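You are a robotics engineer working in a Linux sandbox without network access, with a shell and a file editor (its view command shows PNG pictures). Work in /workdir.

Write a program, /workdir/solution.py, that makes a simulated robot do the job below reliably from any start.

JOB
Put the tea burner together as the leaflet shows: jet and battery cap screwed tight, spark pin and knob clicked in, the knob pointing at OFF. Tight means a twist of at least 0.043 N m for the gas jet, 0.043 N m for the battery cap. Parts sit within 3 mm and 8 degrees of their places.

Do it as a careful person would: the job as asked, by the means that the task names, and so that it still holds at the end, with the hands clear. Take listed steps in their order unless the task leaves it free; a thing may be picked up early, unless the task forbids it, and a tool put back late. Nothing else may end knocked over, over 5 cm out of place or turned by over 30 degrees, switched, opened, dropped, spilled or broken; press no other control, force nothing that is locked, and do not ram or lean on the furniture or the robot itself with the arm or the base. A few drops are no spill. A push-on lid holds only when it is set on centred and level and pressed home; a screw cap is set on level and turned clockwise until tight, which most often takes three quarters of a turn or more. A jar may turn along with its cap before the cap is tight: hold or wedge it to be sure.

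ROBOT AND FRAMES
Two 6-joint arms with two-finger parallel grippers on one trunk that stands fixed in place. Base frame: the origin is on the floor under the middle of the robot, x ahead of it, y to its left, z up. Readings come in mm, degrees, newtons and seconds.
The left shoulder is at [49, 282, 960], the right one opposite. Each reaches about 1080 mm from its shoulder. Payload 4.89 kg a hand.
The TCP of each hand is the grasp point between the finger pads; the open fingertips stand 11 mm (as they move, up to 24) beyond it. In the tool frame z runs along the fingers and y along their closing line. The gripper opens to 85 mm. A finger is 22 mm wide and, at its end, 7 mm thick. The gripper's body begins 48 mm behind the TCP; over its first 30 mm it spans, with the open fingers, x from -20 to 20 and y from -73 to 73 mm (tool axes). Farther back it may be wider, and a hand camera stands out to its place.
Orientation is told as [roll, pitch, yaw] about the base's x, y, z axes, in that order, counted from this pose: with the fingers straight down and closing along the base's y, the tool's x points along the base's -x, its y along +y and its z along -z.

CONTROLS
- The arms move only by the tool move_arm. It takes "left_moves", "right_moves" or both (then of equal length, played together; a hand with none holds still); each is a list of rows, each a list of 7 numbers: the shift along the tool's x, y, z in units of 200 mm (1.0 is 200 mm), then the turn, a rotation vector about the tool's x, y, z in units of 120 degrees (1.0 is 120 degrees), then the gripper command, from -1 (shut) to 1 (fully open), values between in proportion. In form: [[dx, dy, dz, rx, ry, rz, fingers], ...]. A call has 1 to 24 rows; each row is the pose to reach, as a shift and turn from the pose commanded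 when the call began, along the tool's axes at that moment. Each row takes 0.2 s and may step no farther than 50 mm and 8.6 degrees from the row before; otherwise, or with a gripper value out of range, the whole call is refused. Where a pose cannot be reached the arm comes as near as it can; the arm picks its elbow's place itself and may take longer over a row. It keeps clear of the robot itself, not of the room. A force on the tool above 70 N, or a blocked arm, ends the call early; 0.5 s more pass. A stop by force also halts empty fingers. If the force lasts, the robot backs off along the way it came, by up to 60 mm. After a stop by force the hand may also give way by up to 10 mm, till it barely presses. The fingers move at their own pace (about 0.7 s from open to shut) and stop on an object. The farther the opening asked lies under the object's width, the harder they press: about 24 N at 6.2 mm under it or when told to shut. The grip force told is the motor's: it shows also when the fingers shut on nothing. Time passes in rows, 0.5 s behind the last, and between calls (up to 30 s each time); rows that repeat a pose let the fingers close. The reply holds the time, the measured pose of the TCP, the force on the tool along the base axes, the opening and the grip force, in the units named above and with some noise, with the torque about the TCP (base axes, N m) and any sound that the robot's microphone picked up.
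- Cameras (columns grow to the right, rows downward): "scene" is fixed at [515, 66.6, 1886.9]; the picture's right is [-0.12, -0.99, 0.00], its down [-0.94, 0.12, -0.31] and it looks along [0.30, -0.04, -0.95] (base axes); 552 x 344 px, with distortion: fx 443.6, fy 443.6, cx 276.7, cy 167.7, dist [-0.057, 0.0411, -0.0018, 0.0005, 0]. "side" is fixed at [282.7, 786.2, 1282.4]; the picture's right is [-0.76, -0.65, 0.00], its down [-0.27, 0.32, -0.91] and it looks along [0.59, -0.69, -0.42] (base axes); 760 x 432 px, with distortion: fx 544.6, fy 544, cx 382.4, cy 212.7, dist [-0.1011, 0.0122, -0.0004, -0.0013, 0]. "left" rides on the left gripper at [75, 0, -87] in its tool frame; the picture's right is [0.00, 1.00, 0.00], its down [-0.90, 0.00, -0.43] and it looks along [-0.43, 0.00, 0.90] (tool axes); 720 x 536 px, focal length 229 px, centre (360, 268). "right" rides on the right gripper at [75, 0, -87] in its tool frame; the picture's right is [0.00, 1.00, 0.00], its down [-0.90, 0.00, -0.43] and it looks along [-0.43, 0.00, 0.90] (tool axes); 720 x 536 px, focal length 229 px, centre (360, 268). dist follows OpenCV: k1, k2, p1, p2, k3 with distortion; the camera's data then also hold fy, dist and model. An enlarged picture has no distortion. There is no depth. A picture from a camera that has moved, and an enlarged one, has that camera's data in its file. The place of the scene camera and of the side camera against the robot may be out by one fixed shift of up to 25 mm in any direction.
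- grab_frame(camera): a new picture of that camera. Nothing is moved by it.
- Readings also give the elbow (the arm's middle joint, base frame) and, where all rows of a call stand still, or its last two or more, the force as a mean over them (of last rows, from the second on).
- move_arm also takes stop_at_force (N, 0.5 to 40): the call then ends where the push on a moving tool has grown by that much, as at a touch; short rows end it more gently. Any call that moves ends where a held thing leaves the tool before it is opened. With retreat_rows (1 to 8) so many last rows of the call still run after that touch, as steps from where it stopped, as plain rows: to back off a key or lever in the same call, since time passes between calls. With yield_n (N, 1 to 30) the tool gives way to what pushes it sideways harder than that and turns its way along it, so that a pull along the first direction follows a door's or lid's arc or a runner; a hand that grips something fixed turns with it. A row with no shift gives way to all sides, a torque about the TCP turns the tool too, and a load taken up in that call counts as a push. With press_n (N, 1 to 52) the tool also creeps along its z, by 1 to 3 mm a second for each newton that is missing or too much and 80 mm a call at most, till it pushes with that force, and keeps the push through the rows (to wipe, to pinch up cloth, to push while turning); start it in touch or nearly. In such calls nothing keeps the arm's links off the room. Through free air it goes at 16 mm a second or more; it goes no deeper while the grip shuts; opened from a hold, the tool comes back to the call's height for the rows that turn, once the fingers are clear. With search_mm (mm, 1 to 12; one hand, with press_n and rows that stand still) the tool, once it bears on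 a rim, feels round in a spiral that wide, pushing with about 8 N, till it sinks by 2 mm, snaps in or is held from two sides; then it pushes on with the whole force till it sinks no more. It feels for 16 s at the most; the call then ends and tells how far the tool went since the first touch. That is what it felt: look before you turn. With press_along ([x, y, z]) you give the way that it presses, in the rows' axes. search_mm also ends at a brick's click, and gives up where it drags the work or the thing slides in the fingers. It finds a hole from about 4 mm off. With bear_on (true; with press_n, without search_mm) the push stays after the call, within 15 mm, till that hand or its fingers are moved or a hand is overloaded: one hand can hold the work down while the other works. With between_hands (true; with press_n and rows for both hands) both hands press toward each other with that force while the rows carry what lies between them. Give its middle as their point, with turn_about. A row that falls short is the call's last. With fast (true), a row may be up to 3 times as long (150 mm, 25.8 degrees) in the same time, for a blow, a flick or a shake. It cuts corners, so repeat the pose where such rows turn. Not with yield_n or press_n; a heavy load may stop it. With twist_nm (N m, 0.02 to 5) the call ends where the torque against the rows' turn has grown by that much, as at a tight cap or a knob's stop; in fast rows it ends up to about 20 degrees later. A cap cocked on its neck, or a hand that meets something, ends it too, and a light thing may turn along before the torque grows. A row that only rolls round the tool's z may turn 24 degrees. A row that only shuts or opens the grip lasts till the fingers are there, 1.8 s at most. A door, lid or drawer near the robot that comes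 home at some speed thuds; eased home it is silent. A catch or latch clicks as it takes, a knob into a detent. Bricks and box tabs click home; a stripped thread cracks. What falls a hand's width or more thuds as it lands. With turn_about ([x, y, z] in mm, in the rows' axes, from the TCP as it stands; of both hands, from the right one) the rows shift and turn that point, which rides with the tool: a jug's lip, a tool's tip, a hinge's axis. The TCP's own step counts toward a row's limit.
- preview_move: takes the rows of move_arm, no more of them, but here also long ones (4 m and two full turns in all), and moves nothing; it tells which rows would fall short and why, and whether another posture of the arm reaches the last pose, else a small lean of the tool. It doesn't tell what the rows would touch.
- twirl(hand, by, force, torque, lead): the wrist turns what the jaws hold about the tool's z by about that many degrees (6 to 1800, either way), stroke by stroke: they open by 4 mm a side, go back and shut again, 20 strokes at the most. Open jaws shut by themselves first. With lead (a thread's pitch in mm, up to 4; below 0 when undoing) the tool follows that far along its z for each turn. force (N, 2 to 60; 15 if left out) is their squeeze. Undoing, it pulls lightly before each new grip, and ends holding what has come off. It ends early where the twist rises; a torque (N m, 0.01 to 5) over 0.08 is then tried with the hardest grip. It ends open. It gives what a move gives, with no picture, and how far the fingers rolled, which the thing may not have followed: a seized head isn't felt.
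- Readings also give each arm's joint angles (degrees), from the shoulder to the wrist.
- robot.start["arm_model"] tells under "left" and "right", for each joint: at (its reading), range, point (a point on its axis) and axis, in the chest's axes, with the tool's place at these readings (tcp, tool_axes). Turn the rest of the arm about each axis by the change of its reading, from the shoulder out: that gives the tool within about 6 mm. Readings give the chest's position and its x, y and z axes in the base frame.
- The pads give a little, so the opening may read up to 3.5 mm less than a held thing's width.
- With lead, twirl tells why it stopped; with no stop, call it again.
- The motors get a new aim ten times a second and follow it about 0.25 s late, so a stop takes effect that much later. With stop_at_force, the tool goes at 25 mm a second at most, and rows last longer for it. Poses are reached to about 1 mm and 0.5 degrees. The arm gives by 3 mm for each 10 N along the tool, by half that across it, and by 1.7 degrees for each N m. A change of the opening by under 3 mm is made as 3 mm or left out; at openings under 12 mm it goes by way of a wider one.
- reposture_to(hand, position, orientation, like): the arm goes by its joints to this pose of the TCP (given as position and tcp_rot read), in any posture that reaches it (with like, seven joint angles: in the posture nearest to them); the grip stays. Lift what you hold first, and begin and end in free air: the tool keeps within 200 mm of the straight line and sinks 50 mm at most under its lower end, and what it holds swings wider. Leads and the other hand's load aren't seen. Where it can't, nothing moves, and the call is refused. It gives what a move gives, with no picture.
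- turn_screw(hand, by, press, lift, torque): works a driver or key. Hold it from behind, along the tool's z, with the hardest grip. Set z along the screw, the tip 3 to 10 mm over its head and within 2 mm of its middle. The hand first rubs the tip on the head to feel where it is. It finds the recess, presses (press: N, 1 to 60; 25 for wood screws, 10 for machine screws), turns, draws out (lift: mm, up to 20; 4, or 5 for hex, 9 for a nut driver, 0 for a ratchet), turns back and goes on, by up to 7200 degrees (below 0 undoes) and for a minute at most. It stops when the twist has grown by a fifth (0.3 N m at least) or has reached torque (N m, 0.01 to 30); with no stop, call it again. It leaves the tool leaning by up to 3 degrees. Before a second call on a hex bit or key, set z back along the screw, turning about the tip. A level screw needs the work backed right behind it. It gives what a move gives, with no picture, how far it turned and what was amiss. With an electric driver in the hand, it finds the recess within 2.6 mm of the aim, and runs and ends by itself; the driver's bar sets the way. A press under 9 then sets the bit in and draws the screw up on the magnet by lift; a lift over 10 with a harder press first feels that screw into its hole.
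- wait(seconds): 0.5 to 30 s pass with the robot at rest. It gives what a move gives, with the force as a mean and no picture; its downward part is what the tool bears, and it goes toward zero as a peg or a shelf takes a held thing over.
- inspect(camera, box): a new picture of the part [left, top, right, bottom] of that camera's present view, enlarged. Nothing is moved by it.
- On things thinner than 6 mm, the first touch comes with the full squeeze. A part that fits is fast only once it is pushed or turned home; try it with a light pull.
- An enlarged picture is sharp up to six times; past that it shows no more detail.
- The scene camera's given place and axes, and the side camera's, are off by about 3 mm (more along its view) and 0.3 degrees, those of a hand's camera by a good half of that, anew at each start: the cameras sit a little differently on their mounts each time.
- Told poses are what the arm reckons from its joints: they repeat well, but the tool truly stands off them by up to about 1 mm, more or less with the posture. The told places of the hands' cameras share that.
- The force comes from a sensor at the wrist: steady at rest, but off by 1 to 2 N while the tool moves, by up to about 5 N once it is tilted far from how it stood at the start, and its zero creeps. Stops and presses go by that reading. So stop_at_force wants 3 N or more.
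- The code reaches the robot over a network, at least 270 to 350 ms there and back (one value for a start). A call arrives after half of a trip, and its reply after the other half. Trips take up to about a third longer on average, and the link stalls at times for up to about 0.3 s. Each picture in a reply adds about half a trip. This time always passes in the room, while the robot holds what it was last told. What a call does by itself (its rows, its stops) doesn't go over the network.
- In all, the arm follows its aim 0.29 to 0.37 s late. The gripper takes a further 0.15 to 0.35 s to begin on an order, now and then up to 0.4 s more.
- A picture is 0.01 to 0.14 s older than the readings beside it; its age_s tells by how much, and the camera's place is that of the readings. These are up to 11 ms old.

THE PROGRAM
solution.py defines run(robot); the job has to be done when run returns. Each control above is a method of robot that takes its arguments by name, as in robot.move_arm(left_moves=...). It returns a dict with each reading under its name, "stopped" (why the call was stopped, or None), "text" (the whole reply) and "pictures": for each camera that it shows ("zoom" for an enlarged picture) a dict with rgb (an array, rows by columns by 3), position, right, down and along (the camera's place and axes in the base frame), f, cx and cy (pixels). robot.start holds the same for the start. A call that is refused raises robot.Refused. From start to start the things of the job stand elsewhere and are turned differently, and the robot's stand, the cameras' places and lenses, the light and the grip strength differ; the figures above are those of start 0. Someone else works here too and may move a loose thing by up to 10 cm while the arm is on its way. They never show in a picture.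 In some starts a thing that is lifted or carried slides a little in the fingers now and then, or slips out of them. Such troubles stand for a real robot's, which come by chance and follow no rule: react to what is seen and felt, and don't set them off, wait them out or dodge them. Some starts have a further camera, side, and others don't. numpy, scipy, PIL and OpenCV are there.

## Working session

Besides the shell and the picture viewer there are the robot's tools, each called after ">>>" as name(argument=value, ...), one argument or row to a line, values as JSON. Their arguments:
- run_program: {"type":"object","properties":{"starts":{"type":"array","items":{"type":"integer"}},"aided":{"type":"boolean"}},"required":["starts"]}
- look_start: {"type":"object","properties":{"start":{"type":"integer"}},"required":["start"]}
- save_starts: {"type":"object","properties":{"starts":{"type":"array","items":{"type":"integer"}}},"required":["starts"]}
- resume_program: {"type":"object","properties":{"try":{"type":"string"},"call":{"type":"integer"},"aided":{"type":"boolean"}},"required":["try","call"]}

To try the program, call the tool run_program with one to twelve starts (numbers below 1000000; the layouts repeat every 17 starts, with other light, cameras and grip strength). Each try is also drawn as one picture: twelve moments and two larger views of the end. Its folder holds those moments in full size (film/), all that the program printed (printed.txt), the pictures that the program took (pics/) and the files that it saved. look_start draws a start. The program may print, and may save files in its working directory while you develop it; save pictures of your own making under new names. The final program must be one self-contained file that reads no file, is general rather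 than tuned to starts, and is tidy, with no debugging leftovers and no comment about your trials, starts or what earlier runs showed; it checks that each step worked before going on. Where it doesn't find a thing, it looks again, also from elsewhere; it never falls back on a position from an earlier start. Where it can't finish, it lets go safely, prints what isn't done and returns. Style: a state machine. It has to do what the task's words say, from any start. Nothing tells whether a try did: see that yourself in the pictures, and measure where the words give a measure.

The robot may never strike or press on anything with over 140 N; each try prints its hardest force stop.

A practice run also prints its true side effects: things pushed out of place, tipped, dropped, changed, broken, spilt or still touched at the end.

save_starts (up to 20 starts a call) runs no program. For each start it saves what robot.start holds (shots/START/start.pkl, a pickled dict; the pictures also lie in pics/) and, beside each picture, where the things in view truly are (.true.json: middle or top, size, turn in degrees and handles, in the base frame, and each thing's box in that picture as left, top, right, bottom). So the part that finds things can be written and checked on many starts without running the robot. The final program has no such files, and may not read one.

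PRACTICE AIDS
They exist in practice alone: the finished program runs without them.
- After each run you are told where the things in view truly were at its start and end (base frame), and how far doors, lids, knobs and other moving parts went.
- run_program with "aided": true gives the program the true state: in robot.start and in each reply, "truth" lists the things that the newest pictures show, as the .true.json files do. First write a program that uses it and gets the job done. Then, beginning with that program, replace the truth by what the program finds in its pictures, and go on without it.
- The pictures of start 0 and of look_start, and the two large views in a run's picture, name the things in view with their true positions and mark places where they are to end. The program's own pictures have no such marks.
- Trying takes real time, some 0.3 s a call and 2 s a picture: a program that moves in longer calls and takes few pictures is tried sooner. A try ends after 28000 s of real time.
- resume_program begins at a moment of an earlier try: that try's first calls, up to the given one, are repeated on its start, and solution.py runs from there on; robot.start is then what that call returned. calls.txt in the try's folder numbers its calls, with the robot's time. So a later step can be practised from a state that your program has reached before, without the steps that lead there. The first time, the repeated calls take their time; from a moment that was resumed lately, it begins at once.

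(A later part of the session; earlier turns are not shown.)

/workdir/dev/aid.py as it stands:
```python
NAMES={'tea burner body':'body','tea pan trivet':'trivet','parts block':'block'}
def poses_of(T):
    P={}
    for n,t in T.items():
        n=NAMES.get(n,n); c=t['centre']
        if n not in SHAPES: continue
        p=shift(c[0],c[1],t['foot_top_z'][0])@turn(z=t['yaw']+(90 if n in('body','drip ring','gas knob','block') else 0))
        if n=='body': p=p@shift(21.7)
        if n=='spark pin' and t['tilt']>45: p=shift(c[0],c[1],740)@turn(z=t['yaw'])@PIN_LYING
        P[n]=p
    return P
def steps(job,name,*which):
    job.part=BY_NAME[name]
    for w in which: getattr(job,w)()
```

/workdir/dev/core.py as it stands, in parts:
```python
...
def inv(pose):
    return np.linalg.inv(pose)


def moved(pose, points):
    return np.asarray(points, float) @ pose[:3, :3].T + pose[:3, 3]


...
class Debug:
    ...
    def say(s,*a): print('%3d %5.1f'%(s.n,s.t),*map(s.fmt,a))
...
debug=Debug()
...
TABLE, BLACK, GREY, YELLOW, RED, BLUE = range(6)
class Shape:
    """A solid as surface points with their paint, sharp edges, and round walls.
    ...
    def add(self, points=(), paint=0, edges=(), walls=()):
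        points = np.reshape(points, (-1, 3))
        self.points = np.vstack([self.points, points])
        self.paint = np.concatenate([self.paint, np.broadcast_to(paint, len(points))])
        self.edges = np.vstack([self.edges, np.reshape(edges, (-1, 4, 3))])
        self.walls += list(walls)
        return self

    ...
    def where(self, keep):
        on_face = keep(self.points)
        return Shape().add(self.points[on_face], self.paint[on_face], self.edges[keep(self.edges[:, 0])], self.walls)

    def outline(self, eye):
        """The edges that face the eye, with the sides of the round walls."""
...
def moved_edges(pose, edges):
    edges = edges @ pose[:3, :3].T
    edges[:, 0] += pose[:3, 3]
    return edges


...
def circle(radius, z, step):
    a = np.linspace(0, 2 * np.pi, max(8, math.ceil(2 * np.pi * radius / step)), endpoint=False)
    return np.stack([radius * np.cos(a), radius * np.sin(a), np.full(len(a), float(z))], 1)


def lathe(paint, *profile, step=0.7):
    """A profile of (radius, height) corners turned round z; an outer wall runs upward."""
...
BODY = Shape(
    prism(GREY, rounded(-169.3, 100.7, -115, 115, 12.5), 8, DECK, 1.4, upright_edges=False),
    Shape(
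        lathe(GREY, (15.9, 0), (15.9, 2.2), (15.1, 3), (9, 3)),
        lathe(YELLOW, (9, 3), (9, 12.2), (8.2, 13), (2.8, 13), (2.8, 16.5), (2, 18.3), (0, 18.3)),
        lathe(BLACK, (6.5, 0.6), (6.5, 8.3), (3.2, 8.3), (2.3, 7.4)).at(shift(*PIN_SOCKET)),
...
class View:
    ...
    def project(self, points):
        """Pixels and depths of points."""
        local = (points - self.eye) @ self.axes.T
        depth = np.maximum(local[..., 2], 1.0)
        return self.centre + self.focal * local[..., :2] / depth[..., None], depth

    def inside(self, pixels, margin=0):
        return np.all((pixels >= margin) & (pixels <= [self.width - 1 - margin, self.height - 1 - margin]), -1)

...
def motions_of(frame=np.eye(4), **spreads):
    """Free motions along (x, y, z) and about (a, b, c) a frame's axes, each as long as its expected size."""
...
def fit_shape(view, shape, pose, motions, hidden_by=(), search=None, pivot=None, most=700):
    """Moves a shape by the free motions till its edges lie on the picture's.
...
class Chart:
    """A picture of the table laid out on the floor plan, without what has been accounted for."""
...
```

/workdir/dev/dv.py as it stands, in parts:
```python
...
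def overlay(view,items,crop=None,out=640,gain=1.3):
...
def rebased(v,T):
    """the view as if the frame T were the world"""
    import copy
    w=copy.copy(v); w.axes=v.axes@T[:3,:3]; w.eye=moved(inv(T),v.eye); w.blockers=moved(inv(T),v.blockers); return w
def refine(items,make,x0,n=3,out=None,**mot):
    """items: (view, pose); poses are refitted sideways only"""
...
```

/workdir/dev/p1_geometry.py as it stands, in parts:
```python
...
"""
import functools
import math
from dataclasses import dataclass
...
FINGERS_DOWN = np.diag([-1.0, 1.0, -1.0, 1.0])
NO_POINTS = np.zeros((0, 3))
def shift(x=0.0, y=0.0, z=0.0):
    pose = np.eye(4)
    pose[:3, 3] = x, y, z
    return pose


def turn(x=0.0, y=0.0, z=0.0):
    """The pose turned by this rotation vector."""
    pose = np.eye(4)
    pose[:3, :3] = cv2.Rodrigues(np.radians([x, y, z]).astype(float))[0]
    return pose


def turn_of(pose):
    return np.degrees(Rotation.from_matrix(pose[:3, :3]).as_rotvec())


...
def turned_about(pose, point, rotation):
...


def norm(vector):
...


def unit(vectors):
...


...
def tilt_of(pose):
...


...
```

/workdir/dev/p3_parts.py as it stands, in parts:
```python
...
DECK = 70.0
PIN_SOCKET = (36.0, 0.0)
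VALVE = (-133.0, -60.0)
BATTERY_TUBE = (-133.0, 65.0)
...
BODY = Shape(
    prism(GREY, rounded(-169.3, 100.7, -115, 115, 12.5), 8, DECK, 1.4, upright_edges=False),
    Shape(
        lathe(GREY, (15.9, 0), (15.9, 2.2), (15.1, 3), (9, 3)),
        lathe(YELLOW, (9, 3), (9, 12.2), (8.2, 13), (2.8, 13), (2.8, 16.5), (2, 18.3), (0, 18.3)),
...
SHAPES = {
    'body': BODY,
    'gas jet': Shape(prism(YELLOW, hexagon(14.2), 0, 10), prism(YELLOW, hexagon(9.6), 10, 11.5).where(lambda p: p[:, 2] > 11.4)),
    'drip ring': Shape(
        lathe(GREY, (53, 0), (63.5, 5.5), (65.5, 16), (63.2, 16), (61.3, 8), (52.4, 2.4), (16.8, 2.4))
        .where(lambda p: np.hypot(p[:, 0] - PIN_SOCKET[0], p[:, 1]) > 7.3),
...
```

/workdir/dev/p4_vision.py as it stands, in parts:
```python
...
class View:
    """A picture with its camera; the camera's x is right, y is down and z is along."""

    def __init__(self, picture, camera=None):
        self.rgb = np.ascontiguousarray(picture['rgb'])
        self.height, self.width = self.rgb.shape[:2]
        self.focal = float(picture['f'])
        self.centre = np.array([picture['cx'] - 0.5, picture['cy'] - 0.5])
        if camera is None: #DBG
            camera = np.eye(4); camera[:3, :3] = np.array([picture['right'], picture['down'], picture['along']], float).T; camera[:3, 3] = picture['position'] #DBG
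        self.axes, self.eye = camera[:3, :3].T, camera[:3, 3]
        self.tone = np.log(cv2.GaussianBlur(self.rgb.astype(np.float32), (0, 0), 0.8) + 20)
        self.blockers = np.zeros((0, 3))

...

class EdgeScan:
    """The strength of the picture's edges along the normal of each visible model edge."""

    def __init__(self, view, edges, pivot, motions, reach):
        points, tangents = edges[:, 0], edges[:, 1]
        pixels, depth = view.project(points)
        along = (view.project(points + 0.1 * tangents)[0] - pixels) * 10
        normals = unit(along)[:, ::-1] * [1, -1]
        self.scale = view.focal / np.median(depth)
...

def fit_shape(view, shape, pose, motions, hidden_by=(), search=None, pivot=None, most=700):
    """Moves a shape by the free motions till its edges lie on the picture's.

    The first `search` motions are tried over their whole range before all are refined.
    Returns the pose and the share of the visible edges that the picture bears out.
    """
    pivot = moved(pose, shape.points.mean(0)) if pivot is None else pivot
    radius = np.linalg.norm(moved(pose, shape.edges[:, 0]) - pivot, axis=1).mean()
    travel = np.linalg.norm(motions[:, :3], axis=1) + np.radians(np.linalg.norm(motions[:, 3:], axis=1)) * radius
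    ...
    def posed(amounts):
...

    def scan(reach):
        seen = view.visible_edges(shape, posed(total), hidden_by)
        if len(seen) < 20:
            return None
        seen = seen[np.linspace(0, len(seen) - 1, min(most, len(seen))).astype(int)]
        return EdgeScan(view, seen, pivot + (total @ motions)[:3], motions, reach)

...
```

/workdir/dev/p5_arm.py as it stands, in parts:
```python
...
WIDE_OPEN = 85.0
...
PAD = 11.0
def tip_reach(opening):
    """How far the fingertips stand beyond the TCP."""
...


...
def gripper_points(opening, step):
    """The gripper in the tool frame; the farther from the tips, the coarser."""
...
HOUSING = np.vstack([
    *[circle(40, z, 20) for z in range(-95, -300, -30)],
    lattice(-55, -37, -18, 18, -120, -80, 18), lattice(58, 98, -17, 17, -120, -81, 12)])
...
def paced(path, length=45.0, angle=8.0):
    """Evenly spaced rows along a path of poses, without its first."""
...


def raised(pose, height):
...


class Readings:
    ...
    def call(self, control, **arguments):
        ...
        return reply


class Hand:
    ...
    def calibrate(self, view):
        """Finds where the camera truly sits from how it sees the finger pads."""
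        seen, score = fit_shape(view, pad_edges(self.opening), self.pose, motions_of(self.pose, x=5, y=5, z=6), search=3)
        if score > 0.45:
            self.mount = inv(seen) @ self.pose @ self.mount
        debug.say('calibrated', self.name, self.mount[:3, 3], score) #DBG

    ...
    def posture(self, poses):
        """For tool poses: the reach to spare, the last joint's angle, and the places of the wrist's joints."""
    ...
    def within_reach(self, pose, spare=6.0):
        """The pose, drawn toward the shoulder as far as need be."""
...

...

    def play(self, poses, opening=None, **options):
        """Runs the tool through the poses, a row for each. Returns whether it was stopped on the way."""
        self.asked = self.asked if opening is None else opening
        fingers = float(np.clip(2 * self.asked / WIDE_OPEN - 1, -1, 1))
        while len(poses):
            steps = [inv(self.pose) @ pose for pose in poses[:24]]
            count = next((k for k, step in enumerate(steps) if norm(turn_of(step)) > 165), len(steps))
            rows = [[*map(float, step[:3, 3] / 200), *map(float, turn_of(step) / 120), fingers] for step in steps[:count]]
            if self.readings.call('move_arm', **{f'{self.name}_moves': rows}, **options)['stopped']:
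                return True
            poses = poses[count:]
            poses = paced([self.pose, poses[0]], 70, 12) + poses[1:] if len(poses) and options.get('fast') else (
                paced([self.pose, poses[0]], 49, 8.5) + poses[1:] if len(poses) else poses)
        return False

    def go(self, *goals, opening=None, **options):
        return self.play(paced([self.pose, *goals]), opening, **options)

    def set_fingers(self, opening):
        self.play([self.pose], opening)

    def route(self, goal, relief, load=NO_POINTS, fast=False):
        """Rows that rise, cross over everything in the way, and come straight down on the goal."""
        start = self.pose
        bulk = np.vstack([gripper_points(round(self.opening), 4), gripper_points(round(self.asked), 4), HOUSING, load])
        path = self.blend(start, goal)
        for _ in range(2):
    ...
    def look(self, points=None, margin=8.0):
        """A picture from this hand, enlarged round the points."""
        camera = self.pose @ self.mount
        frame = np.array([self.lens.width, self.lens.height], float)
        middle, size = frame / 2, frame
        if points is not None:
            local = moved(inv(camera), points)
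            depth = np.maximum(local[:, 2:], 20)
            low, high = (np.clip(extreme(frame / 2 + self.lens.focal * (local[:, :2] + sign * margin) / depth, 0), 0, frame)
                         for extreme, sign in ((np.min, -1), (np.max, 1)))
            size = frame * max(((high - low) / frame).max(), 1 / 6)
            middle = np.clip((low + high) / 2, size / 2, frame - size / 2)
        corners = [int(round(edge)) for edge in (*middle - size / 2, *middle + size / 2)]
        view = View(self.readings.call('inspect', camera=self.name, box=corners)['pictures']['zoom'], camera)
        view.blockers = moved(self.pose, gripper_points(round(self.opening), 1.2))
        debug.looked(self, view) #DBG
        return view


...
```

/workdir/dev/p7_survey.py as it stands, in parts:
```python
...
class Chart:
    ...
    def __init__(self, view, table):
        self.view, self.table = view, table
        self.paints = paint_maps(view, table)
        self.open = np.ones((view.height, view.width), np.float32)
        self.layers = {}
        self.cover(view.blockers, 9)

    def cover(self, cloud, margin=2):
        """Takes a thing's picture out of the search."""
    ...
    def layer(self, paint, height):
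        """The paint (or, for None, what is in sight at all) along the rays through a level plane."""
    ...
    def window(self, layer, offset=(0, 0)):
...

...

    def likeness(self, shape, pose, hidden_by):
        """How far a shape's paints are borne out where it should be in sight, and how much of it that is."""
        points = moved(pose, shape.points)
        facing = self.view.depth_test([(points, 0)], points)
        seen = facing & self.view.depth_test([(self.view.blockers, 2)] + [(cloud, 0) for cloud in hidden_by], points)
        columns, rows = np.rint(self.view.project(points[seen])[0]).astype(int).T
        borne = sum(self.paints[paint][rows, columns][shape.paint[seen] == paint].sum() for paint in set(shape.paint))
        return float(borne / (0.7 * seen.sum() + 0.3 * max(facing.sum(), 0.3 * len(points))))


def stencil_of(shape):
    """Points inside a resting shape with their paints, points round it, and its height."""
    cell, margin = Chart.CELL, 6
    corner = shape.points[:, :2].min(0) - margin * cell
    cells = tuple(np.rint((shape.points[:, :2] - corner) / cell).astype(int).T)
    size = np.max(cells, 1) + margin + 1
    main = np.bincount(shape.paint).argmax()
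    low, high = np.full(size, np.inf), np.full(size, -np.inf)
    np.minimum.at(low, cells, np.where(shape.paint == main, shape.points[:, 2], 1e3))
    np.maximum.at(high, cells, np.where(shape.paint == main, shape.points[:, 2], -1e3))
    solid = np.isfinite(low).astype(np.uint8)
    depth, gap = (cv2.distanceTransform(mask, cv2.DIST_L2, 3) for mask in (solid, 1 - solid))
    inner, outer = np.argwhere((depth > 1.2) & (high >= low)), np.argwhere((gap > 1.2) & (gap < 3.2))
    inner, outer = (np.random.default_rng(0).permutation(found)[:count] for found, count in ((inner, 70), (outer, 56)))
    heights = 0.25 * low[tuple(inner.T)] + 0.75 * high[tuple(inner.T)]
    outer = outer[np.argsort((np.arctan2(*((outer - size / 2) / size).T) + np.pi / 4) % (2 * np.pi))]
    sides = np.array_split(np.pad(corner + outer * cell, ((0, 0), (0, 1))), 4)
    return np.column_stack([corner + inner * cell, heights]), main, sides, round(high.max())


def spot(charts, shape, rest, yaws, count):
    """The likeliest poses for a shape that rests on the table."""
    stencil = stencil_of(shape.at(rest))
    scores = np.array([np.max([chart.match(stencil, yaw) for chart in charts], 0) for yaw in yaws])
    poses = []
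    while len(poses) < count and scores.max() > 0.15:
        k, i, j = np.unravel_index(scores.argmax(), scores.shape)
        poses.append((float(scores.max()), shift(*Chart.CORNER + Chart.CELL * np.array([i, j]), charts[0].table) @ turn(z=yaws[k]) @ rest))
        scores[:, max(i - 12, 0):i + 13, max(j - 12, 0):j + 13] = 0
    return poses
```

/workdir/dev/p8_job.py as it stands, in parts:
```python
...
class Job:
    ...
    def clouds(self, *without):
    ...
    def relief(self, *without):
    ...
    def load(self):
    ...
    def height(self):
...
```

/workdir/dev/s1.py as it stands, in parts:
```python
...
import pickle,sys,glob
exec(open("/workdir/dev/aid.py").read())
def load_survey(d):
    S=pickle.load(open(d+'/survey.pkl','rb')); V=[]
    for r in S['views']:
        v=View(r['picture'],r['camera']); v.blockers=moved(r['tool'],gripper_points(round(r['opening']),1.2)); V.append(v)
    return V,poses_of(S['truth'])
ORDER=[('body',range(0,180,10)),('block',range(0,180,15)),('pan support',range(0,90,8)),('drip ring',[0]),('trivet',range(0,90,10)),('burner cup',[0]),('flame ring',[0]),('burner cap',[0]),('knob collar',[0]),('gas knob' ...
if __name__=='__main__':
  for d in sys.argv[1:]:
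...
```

```bash
cd /workdir/dev; cat > s3.py <<'E'
from s1 import *
ims=[]
for d in ['104','103','106','107']:
    V,P=load_survey('../runs/012_start'+d)
    for v in V[::2]:
        b,s=fit_shape(v,BODY,P['body'],motions_of(x=5,y=5,c=2),(),3)
        c=moved(b,[110,-70,35]); u=v.project(c)[0]
        if not v.inside(u,10): continue
        inlet=Shape().add(np.zeros((0,3)))
        ims.append(overlay(v,[(BODY,b)],(*u,50),400))
        y=Chart(v,740).paints[YELLOW]; u0=u.astype(int); w=y[u0[1]-40:u0[1]+40,u0[0]-40:u0[0]+40]
        if w.size and w.max()>0.8:
            p=np.argwhere(w>0.8).mean(0)[::-1]+u0-40; ray=v.axes.T@np.append((p-v.centre)/v.focal,1)
            print(d,[np.round(moved(inv(b),v.eye+ray*(740+z-v.eye[2])/ray[2])) for z in (20,35,50)])
while len(ims)%4: ims.append(ims[0]*0)
cv2.imwrite('/tmp/m.png',np.vstack([np.hstack(ims[k:k+4]) for k in range(0,len(ims),4)]))
E
python s3.py
```

```text
104 [array([132., -79.,  20.]), array([124., -70.,  35.]), array([115., -62.,  50.])]
104 [array([131., -61.,  20.]), array([123., -70.,  35.]), array([114., -78.,  50.])]
103 [array([132., -68.,  20.]), array([124., -69.,  35.]), array([116., -71.,  50.])]
106 [array([137., -85.,  20.]), array([127., -73.,  35.]), array([117., -60.,  50.])]
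106 [array([135., -64.,  20.]), array([125., -69.,  35.]), array([116., -74.,  50.])]
107 [array([137., -86.,  20.]), array([127., -72.,  35.]), array([117., -59.,  50.])]
107 [array([137., -65.,  20.]), array([127., -69.,  35.]), array([117., -72.,  50.])]
```

View /tmp/m.png

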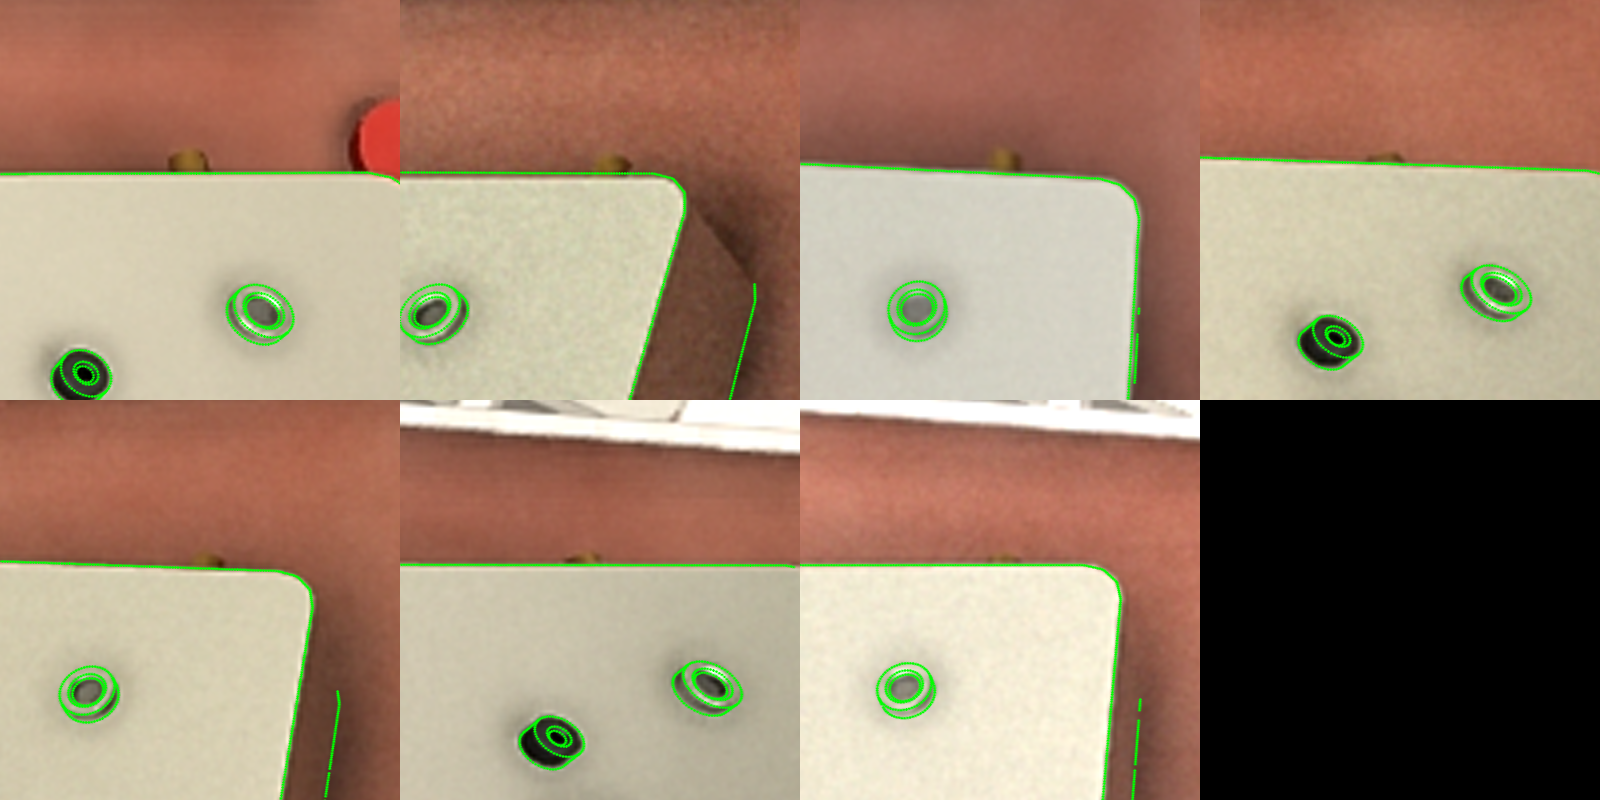

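```bash
cd /workdir/dev; mkdir -p old; cp p*.py old/; python - <<'E'
s=open('p1_geometry.py').read()
s=s.replace("import functools\n","import copy\nimport functools\n")
open('p1_geometry.py','w').write(s)

s=open('p3_parts.py').read()
s=s.replace("""1.4, upright_edges=False),
""","""1.4, upright_edges=False),
    lathe(YELLOW, (6, 0), (6, 27), (0, 27)).at(shift(100, -70, 32) @ turn(y=90)),
""")
open('p3_parts.py','w').write(s)

s=open('p4_vision.py').read()
a=s.index("        self.blockers = np.zeros"); b=s.index("class EdgeScan")
s=s[:a]+'''        self.fingers = fingers
        self.cell, self.screen = 1.0, 1e6

    def project(self, points):
        """Pixels and depths of points."""
        local = (points - self.eye) @ self.axes.T
        depth = np.maximum(local[..., 2], 1.0)
        return self.centre + self.focal * local[..., :2] / depth[..., None], depth

    def inside(self, pixels, margin=0):
        return np.all((pixels >= margin) & (pixels <= [self.width - 1 - margin, self.height - 1 - margin]), -1)

    def depth_map(self, cloud, fatten):
        pixels, depth = self.project(cloud)
        keep = self.inside(pixels) & (depth > 1)
        columns, rows = (pixels[keep] / self.cell).astype(int).T
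        nearest = np.full((int(self.height / self.cell) + 1, int(self.width / self.cell) + 1), 1e6, np.float32)
        np.minimum.at(nearest, (rows, columns), depth[keep].astype(np.float32))
        return cv2.erode(nearest, np.ones((2 * fatten + 1,) * 2, np.uint8))

    def toward(self, pose, past=()):
        """This view, made ready to look at a thing that the fingers and the clouds may hide."""
        view = copy.copy(self)
        view.cell = float(np.clip(self.focal / norm(pose[:3, 3] - self.eye), 1.0, 20.0))
        view.screen = np.minimum(view.depth_map(self.fingers, 2), view.depth_map(np.vstack([NO_POINTS, *past]), 1))
        return view

    def shows(self, points, solid):
        """Which points are in the picture, and hidden neither by the solid nor by anything else."""
        pixels, depth = self.project(points)
        nearest = np.minimum(self.depth_map(solid, 0), self.screen)
        columns, rows = np.clip((pixels / self.cell).astype(int), 0, np.subtract(nearest.shape[::-1], 1)).T
        return self.inside(pixels, 4) & (depth < nearest[rows, columns] + 1.5)

    def visible_edges(self, shape, pose):
        edges = moved_edges(pose, shape.outline(moved(inv(pose), self.eye)))
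        edges = edges[np.abs((unit(edges[:, 0] - self.eye) * edges[:, 1]).sum(1)) < 0.95]
        return edges[self.shows(edges[:, 0] + 1.2 * unit(edges[:, 2] + edges[:, 3]), moved(pose, shape.points))]


'''+s[b:]
s=s.replace("def __init__(self, picture, camera=None):","def __init__(self, picture, camera, fingers=NO_POINTS):")
s=s.replace("motions, hidden_by=(), search=None, pivot=None, most=700","motions, search=0, pivot=None, most=700").replace("view.visible_edges(shape, posed(total), hidden_by)","view.visible_edges(shape, posed(total))")
open('p4_vision.py','w').write(s)

s=open('p5_arm.py').read()
s=s.replace("""        seen, score = fit_shape(view, pad_edges""","""        seen, score = fit_shape(view, pad_edges""")
s=s.replace("""        view = View(self.readings.call('inspect', camera=self.name, box=corners)['pictures']['zoom'], camera)
        view.blockers = moved(self.pose, gripper_points(round(self.opening), 1.2))
""","""        picture = self.readings.call('inspect', camera=self.name, box=corners)['pictures']['zoom']
        view = View(picture, camera, moved(self.pose, gripper_points(round(self.opening), 1.2)))
""")
a=s.index("    def play("); b=s.index("    def go(")
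s=s[:a]+'''    def play(self, poses, opening=None, **options):
        """Runs the tool through the poses, a row for each. Returns whether it was stopped on the way."""
        self.asked = self.asked if opening is None else opening
        fingers = float(np.clip(2 * self.asked / WIDE_OPEN - 1, -1, 1))
        pace = (140, 24) if options.get('fast') else (49, 8.5)
        for _ in range(len(poses) // 5 + 3):
            poses = paced([self.pose, poses[0]], *pace) + list(poses[1:])
            steps = [inv(self.pose) @ pose for pose in poses[:24]]
            count = next((k for k, step in enumerate(steps) if norm(turn_of(step)) > 165), len(steps))
            rows = [[*map(float, step[:3, 3] / 200), *map(float, turn_of(step) / 120), fingers] for step in steps[:count]]
            if self.readings.call('move_arm', **{f'{self.name}_moves': rows}, **options)['stopped']:
                return True
            poses = poses[count:]
            if not poses:
                return False
        return True

'''+s[b:]
s=s.replace("""    def set_fingers(self, opening):
        self.play([self.pose], opening)
""","""    def set_fingers(self, opening):
        self.play([self.pose], opening)

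    def rise(self, height):
        return self.go(self.within_reach(raised(self.pose, height), 2))

    def press_down(self, force, search):
        """Pushes straight down, feeling round for the way in."""
        self.play([self.pose] * 3, press_n=force, search_mm=search, press_along=[float(k) for k in -self.pose[2, :3]])
""")
open('p5_arm.py','w').write(s)
E
cat > p6_plan.py <<'E'
# ---------------------------------------------------------------- the parts and their grips

ROUND = tuple(range(0, 360, 15))
SIXTHS = tuple(range(0, 360, 60))
QUARTERS = (0, 90, 180, 270)
BOTH_WAYS = (0, 180)
LEANS = (0, 6, -6, 12, -12, 18, -18, 25, -25, 33, -33)
STEEP_LEANS = (0, 18, -18, 36, -36, 45, -45, 54, -54)


@dataclass
class Grip:
    """A way to hold a part: the tool's pose in the part's frame, and the openings on it and round it."""
    tool: np.ndarray
    width: float
    opening: float
    cost: float


def pinches(point, width, floor, yaws=(0,), leans=LEANS, roll=0.0, cost=0.0, rest=np.eye(4)):
    """Grips whose pads meet the part round a point, and reach down to the floor's height.

    They are laid out for the part resting as `rest` has it, at yaw 0 closing along y.
    """
    grips = []
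    for lean in leans:
        sine, cosine = abs(math.sin(math.radians(lean))), math.cos(math.radians(lean))
        depth = point[2] - floor
        behind = depth * sine / cosine
        ahead = min(depth * cosine / max(sine, 1e-6), 2 * PAD / cosine - behind)
        corner = shift(x=(ahead - behind) / 2, z=-depth)
        pad = corner @ turn(y=abs(lean)) @ shift(x=-PAD, z=tip_reach(width)) @ FINGERS_DOWN
        pad = turn(z=180) @ pad @ turn(z=180) if lean < 0 else pad
        for yaw in yaws:
            tool = inv(rest) @ shift(*point) @ turn(z=yaw) @ turn(x=roll) @ pad
            grips += [Grip(tool, width, min(width + gap, WIDE_OPEN), cost + extra) for gap, extra in ((16, 0), (8, 1.5))]
    return grips


def about_axis(grips, angles):
    return [Grip(turn(z=a) @ g.tool, g.width, g.opening, g.cost) for a in angles for g in grips]


def lying(radius, length):
    """The pose of a rod lying along x with its middle over the origin."""
    return shift(z=radius) @ turn(y=90) @ shift(z=-length / 2)


def on_deck(x, y, z):
    return shift(x, y, DECK + z)


@dataclass
class Part:
    """One step of the leaflet."""
    name: str
    seat: np.ndarray            # its pose on the body
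    entry: float                # how far over its seat it begins to go in
    symmetry: tuple             # the turns about its axis that leave it alike
    grips: list
    mate: str = 'body'          # what it is aimed by
    proud: float = 0.0          # how far over its seat it stays till it is clicked or screwed home
    pitch: float = 0.0          # of its thread, if it has one
    rests: tuple = (np.eye(4),)  # how it may lie on the table

    @property
    def shape(self):
        return SHAPES[self.name]


PIN_LYING, BATTERY_LYING = lying(5, 39), lying(7.1, 50)
PIN_IN_BLOCK = shift(26, 0, 15)
PARTS = {part.name: part for part in (
    Part('gas jet', on_deck(0, 0, 13), 5.5, SIXTHS, pinches((0, 0, 6), 14.2, 1.8, yaws=(90,)), proud=3.5, pitch=1.0),
    Part('drip ring', on_deck(0, 0, 0), 9, (0,),
         about_axis(pinches((0, 63.6, 12), 4.8, 7.5, roll=-9) + pinches((0, 63.6, 12), 4.8, 7.5, (180,), roll=9), ROUND)),
    Part('spark pin', on_deck(*PIN_SOCKET, 1.3), 7.5, ROUND,
         pinches((0, 0, 26), 10, 17)
         + pinches((3, 0, 5), 10, 1, BOTH_WAYS, STEEP_LEANS, rest=PIN_LYING)
         + [grip for y in (-5.5, 5.5) for grip in pinches((0, y, 5), 39, 1, (90, 270), (0,), cost=2, rest=PIN_LYING)],
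         proud=2.0, rests=(PIN_LYING,)),
    Part('burner cup', on_deck(0, 0, 3), 11, ROUND, pinches((0, 0, 27), 58, 20)),
    Part('flame ring', on_deck(0, 0, 30), 7, ROUND, pinches((0, 0, 11.5), 58, 7.2), 'burner cup'),
    Part('burner cap', on_deck(0, 0, 40), 7, ROUND, pinches((0, 0, 9), 54, 7.0), 'flame ring'),
    Part('pan support', on_deck(0, 0, 0.5), 5, QUARTERS,
         about_axis(pinches((0, 60, 58), 45.5, 46, BOTH_WAYS) + pinches((72, 0, 54), 5, 40, BOTH_WAYS, cost=3), (45,))),
    Part('trivet', on_deck(0, 0, 57.5), 8, QUARTERS, pinches((29, 0, 16), 4.6, 10, BOTH_WAYS), 'pan support'),
    Part('knob collar', on_deck(*VALVE, 0), 9, ROUND, pinches((0, 0, 5), 48, 1.5)),
    Part('gas knob', on_deck(*VALVE, 8.5), 12, (0,), pinches((0, 0, 19), 11.5, 13, BOTH_WAYS), proud=2.0),
    Part('battery', on_deck(*BATTERY_TUBE, -24), 36, ROUND,
         pinches((0, 0, 44), 14.2, 39) + pinches((17, 0, 7.1), 14.2, 2.5, BOTH_WAYS, STEEP_LEANS, rest=BATTERY_LYING),
         rests=(np.eye(4), BATTERY_LYING)),
    Part('battery cap', on_deck(*BATTERY_TUBE, 4), 10, ROUND, pinches((0, 0, 16), 30, 10), proud=3.0, pitch=2.0),
)}


# ---------------------------------------------------------------- planning a carry

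TIGHT, SNUG, EASY, ROOMY, WRIST_ROOM = 1.5, 4.5, 10.5, 19.5, 60.0
REGRIP_COST = 5.0


class Relief:
    """The height of whatever stands on the table, cell by cell."""

    CELL, CORNER, SIZE = 1.5, np.array([350.0, -900.0]), np.array([700, 1200])

    def __init__(self, table, clouds):
        self.table = table
        self.heights = np.full(self.SIZE, table, np.float32)
        self.grown = {}
        for cloud in clouds:
            np.maximum.at(self.heights, self.cells(cloud), cloud[:, 2].astype(np.float32))

    def cells(self, points):
        at = np.clip(((points[..., :2] - self.CORNER) / self.CELL).astype(int), 0, self.SIZE - 1)
        return at[..., 0], at[..., 1]

    def under(self, points, margin):
        """The greatest height within the margin round each point."""
        if margin not in self.grown:
            width = 2 * round(margin / self.CELL) + 1
            form = cv2.MORPH_ELLIPSE if margin < ROOMY else cv2.MORPH_RECT
            self.grown[margin] = cv2.dilate(self.heights, cv2.getStructuringElement(form, (width, width)))
        return self.grown[margin][self.cells(points)]

    def overlap(self, poses, points, margin):
        """For each pose, how far it must rise for the points that ride with it to be clear."""
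        world = points @ np.swapaxes(poses[..., :3, :3], -1, -2) + poses[..., None, :3, 3]
        return (self.under(world, margin) - world[..., 2]).max(-1)

    def room(self, points):
        """How far each point is from the nearest thing."""
        bare = (self.heights < self.table + 1).astype(np.uint8)
        return cv2.distanceTransform(bare, cv2.DIST_L2, 5)[self.cells(points)] * self.CELL


def strain(hand, poses, grip, relief):
    """How awkward each tool pose is for the hand, and infinite where it can't be had."""
    spare, roll, wrist = hand.posture(poses)
    tilt = np.degrees(np.arccos(np.clip(-poses[:, 2, 2], -1, 1)))
    cost = np.where((spare > 8) & (np.abs(roll) < 163) & (tilt < 58), (roll / 130) ** 2 + (tilt / 20) ** 2, np.inf)
    cost[(relief.under(wrist, WRIST_ROOM) + WRIST_ROOM > wrist[..., 2]).any(1)] = np.inf
    left = np.flatnonzero(np.isfinite(cost))
    if len(left):
        poses = poses[left]
        fingers = np.vstack([gripper_points(round(grip.opening), 4), gripper_points(round(grip.width), 4)])
        lifted = poses.copy()
        lifted[:, 2, 3] += np.maximum(relief.overlap(poses, np.vstack([fingers, HOUSING]), ROOMY) + 14, 45)
        spare = hand.posture(lifted)[0]
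        hits = (relief.overlap(poses, fingers, TIGHT) > -0.3) | (relief.overlap(poses, HOUSING, EASY) > -5)
        cost[left] += (np.where(hits | (spare < 3), np.inf, np.maximum(25 - spare, 0) / 12)
                       + 2.5 * (relief.overlap(poses, fingers, SNUG) > 0) + 0.8 * (relief.overlap(poses, fingers, EASY) > 0)
                       + 1.5 * (relief.overlap(poses, HOUSING, ROOMY) > -15))
    return cost


def best_turn(hand, grip, pose, angles, relief):
    """Of a part's poses turned by these angles, the one that suits the grip best, after its cost."""
    poses = np.array([pose @ turn(z=a) for a in angles])
    costs = strain(hand, poses @ grip.tool, grip, relief)
    return costs.min(), poses[costs.argmin()]


def best_stroke(hand, grip, pose, relief):
    """The same for a part that is screwed on: its pose at the start of the longest stroke."""
    poses = np.array([pose @ turn(z=-a) for a in ROUND])
    costs = strain(hand, poses @ grip.tool, grip, relief)
    ahead = np.array([np.roll(costs, -k) for k in range(len(ROUND))])
    length = np.isfinite(np.cumsum(ahead, 0)).sum(0)
    costs = np.where(length > 6, ahead[:7].min(0) + 40 / np.maximum(length, 1), np.inf)
    return costs.min(), poses[costs.argmin()]


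@dataclass
class Move:
    """One carry of a part by one hand: to its seat, or to a place where it can be gripped anew."""
    hand: Hand
    grip: Grip
    source: np.ndarray
    target: np.ndarray
    final: bool


def plan_move(hands, part, pose, seat, relief, rests):
    """The first carry of the easiest way to the seat; `rests` yields poses to put the part down in."""
    picks, places, best, move = [], [], np.inf, None
    for hand in hands:
        for grip in part.grips:
            taking, source = best_turn(hand, grip, pose, part.symmetry, relief)
            placing, target = (best_stroke(hand, grip, seat, relief) if part.pitch
                               else best_turn(hand, grip, seat, part.symmetry, relief))
            picks.append((taking + grip.cost, hand, grip, source))
            places.append((placing + grip.cost, hand, grip))
            if taking + placing + grip.cost < best:
                best, move = taking + placing + grip.cost, Move(hand, grip, source, target, True)
    picks, places = ([o for o in sorted(options, key=lambda o: o[0])[:12] if np.isfinite(o[0])] for options in (picks, places))
    if not picks or not places or best <= picks[0][0] + places[0][0] + REGRIP_COST:
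        debug.say('   cost', best) #DBG
        return move
    for rest, cost in rests:
        cost += REGRIP_COST + min(placing + best_turn(hand, grip, rest, part.symmetry, relief)[0] for placing, hand, grip in places)
        for taking, hand, grip, source in picks if cost + picks[0][0] < best else ():
            dropping, target = best_turn(hand, grip, rest, part.symmetry, relief)
            if taking + dropping + cost < best:
                best, move = taking + dropping + cost, Move(hand, grip, source, target, False)
    debug.say('   cost', best) #DBG
    return move


E
python - <<'E'
s=open('/workdir/dev/p7_survey.py').read()
a=s.index("    def likeness"); b=s.index("def stencil_of")
s=s[:a]+'''    def likeness(self, shape, pose, past):
        """How far the picture bears out a shape's paints, less for a shape that is mostly hidden."""
        points = moved(pose, shape.points)
        facing, seen = (self.view.toward(pose, clouds).shows(points, points) for clouds in ((), past))
        columns, rows = np.rint(self.view.project(points[seen])[0]).astype(int).T
        borne = sum(self.paints[paint][rows, columns][shape.paint[seen] == paint].sum() for paint in set(shape.paint))
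        return float(borne / (0.7 * seen.sum() + 0.3 * max(facing.sum(), 0.3 * len(points))))


'''+s[b:]
s=s.replace("self.cover(view.blockers, 9)","self.cover(view.fingers, 9)")
s=s[:s.index("def spot(")]+'''def is_round(points):
    """Whether these points look about as wide from every side."""
    widths = np.ptp(points[::5] @ circle(1, 0, 0.3).T, axis=0)
    return widths.max() < 1.2 * widths.min()


def settle(view, name, pose, reach, past, trust_turn=False):
    """Fits a resting thing to a picture, trying each turn of it that looks much alike from above."""
    shape, view = SHAPES[name], view.toward(pose, past)
    points = moved(pose, shape.points)
    middle = (points.min(0) + points.max(0)) / 2
    period = 360 // len(PARTS[name].symmetry) if name in PARTS and tilt_of(pose) < 45 else 360
    if period == 360 // len(ROUND):
        return fit_shape(view, shape, pose, motions_of(x=reach, y=reach), 2)
    turns = (0,) if trust_turn else range(0, period, 20) if is_round(points) else BOTH_WAYS
    spread = 3 if trust_turn and name == 'body' else 12
    fits = [fit_shape(view, shape, turned_about(pose, middle, turn(z=a)), motions_of(x=reach, y=reach, c=spread), 3) for a in turns]
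    return max(fits, key=lambda fit: fit[1])


class Survey:
    """What pictures from high over the table show on it."""

    TALL = 320.0

    def __init__(self, views, table):
        self.charts = [Chart(view, table) for view in views]
        self.table = table
        self.poses, self.clouds = {}, []

    def accept(self, name, pose):
        self.poses[name] = pose
        self.clouds.append(moved(pose, SHAPES[name].points))
        for chart in self.charts:
            chart.cover(self.clouds[-1])

    def guesses(self, shape, rest):
        """The places where the colours best suit a shape that rests in this way."""
        resting = shape.at(rest)
        stencil, yaws = stencil_of(resting), [0] if is_round(resting.points) and shape is not BODY else range(0, 180, 10)
        scores = np.array([np.max([chart.match(stencil, yaw) for chart in self.charts], 0) for yaw in yaws])
        enough = max(0.15, 0.55 * scores.max())
        for _ in range(3):
            k, i, j = np.unravel_index(scores.argmax(), scores.shape)
            if scores[k, i, j] > enough:
                place = Chart.CORNER + Chart.CELL * np.array([i, j])
                yield float(scores[k, i, j]), shift(*place, self.table) @ turn(z=yaws[k]) @ rest
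            scores[:, max(i - 12, 0):i + 13, max(j - 12, 0):j + 13] = 0

    def likeliest(self, name):
        """A thing's likeliest pose, after its score by colours and edges."""
        shape, found = SHAPES[name], [(0.0, None)]
        guesses = [guess for rest in (PARTS[name].rests if name in PARTS else [np.eye(4)]) for guess in self.guesses(shape, rest)]
        if name == 'spark pin' and 'block' in self.poses:
            guesses.append((0.8, self.poses['block'] @ PIN_IN_BLOCK))
        for match, pose in guesses:
            chart = max(self.charts, key=lambda chart: chart.likeness(shape, pose, self.clouds))
            pose, edges = settle(chart.view, name, pose, 6, self.clouds)
            found.append((match * edges * chart.likeness(shape, pose, self.clouds), pose))
        debug.say('   ', name, sorted([round(f[0], 2) for f in found[1:]])[::-1]) #DBG
        return max(found, key=lambda entry: entry[0])

    def find(self, names):
        """Accounts for the things, the large and the plain to see first."""
        names = sorted(names, key=lambda name: -np.prod(np.ptp(SHAPES[name].points[:, :2], axis=0)))
        for enough in (0.3, 0.17, 0.07):
            for name in names:
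                if name not in self.poses:
                    score, pose = self.likeliest(name)
                    if score > (min(enough, 0.1) if name == 'block' else enough):
                        self.accept(name, pose)

    def ground(self):
        """Spots well inside the table top, and points high over whatever else stands on it."""
        bare, seen = (np.max([chart.window(chart.layer(paint, 0)) for chart in self.charts], 0) > 0.5 for paint in (TABLE, None))
        brush = np.ones((9, 9), np.uint8)
        patches = cv2.morphologyEx(bare.astype(np.uint8), cv2.MORPH_OPEN, np.ones((21, 21), np.uint8))
        top = np.zeros_like(patches)
        if patches.any():
            cv2.fillConvexPoly(top, cv2.convexHull(cv2.findNonZero(patches)), 1)
        inland = cv2.distanceTransform(np.pad(top, 1), cv2.DIST_L2, 5)[1:-1, 1:-1] * Chart.CELL
        unknown = cv2.morphologyEx(((inland > 12) & seen & ~bare).astype(np.uint8), cv2.MORPH_OPEN, brush)
        spots = Chart.CORNER + 10 * Chart.CELL * np.argwhere(((inland > 70) & bare)[::10, ::10])
        clutter = Chart.CORNER + Chart.CELL * np.argwhere(unknown)
        return spots, np.column_stack([clutter, np.full(len(clutter), self.table + self.TALL)])


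'''
open('/workdir/dev/p7_survey.py','w').write(s)
E
cat > s4.py <<'E'
from dv import *
import pickle,sys,glob
exec(open("/workdir/dev/aid.py").read())
def load_survey(d):
    S=pickle.load(open(d+'/survey.pkl','rb'))
    return [View(r['picture'],r['camera'],moved(r['tool'],gripper_points(round(r['opening']),1.2))) for r in S['views']],poses_of(S['truth'])
def plan_view(S,spots,cl):
    rel=Relief(740,S.clouds+[cl]); h=np.clip((rel.heights-740)*3+40*(rel.heights>741),0,255).astype(np.uint8); im=cv2.cvtColor(h,cv2.COLOR_GRAY2BGR)
    for i,j in zip(*rel.cells(spots)): cv2.circle(im,(int(j),int(i)),2,(0,255,0),-1)
    return cv2.resize(im[100:,100:1100][::-1,::-1],None,fx=0.52,fy=0.52,interpolation=cv2.INTER_AREA)
if __name__=='__main__':
  ims=[]
  for d in sys.argv[1:]:
    V,P=load_survey(d); t=time.time(); S=Survey(V[::2],740); S.find(SHAPES); print(d,'%.1fs'%(time.time()-t))
    mid=lambda n,p:moved(p,SHAPES[n].points.mean(0))[:2]
    print({n:round(norm(mid(n,S.poses[n])-mid(n,P[n]))) if n in S.poses else None for n in P})
    ims.append(plan_view(S,*S.ground()))
  while len(ims)%3: ims.append(ims[0]*0)
  cv2.imwrite('/tmp/m.png',np.vstack([np.hstack(ims[k:k+3]) for k in range(0,len(ims),3)]))
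E
mv p8_job.py old/; python s4.py ../runs/012* | awk '/^ /{printf "%s;", substr($0,15); next}{print ""; print}'
```

```text
  File "<stdin>", line 87
    ""","""    def set_fingers(self, opening):
        ^^^^^^^^^^^^^^^^^^^^^^^^^^^^^^^^^^^^^^
SyntaxError: invalid syntax. Perhaps you forgot a comma?
Traceback (most recent call last):
  File "/workdir/dev/s4.py", line 14, in <module>
    V,P=load_survey(d); t=time.time(); S=Survey(V[::2],740); S.find(SHAPES); print(d,'%.1fs'%(time.time()-t))
        ~~~~~~~~~~~^^^
  File "/workdir/dev/s4.py", line 6, in load_survey
    return [View(r['picture'],r['camera'],moved(r['tool'],gripper_points(round(r['opening']),1.2))) for r in S['views']],poses_of(S['truth'])
            ~~~~^^^^^^^^^^^^^^^^^^^^^^^^^^^^^^^^^^^^^^^^^^^^^^^^^^^^^^^^^^^^^^^^^^^^^^^^^^^^^^^^^^^
TypeError: View.__init__() takes from 2 to 3 positional arguments but 4 were given
```

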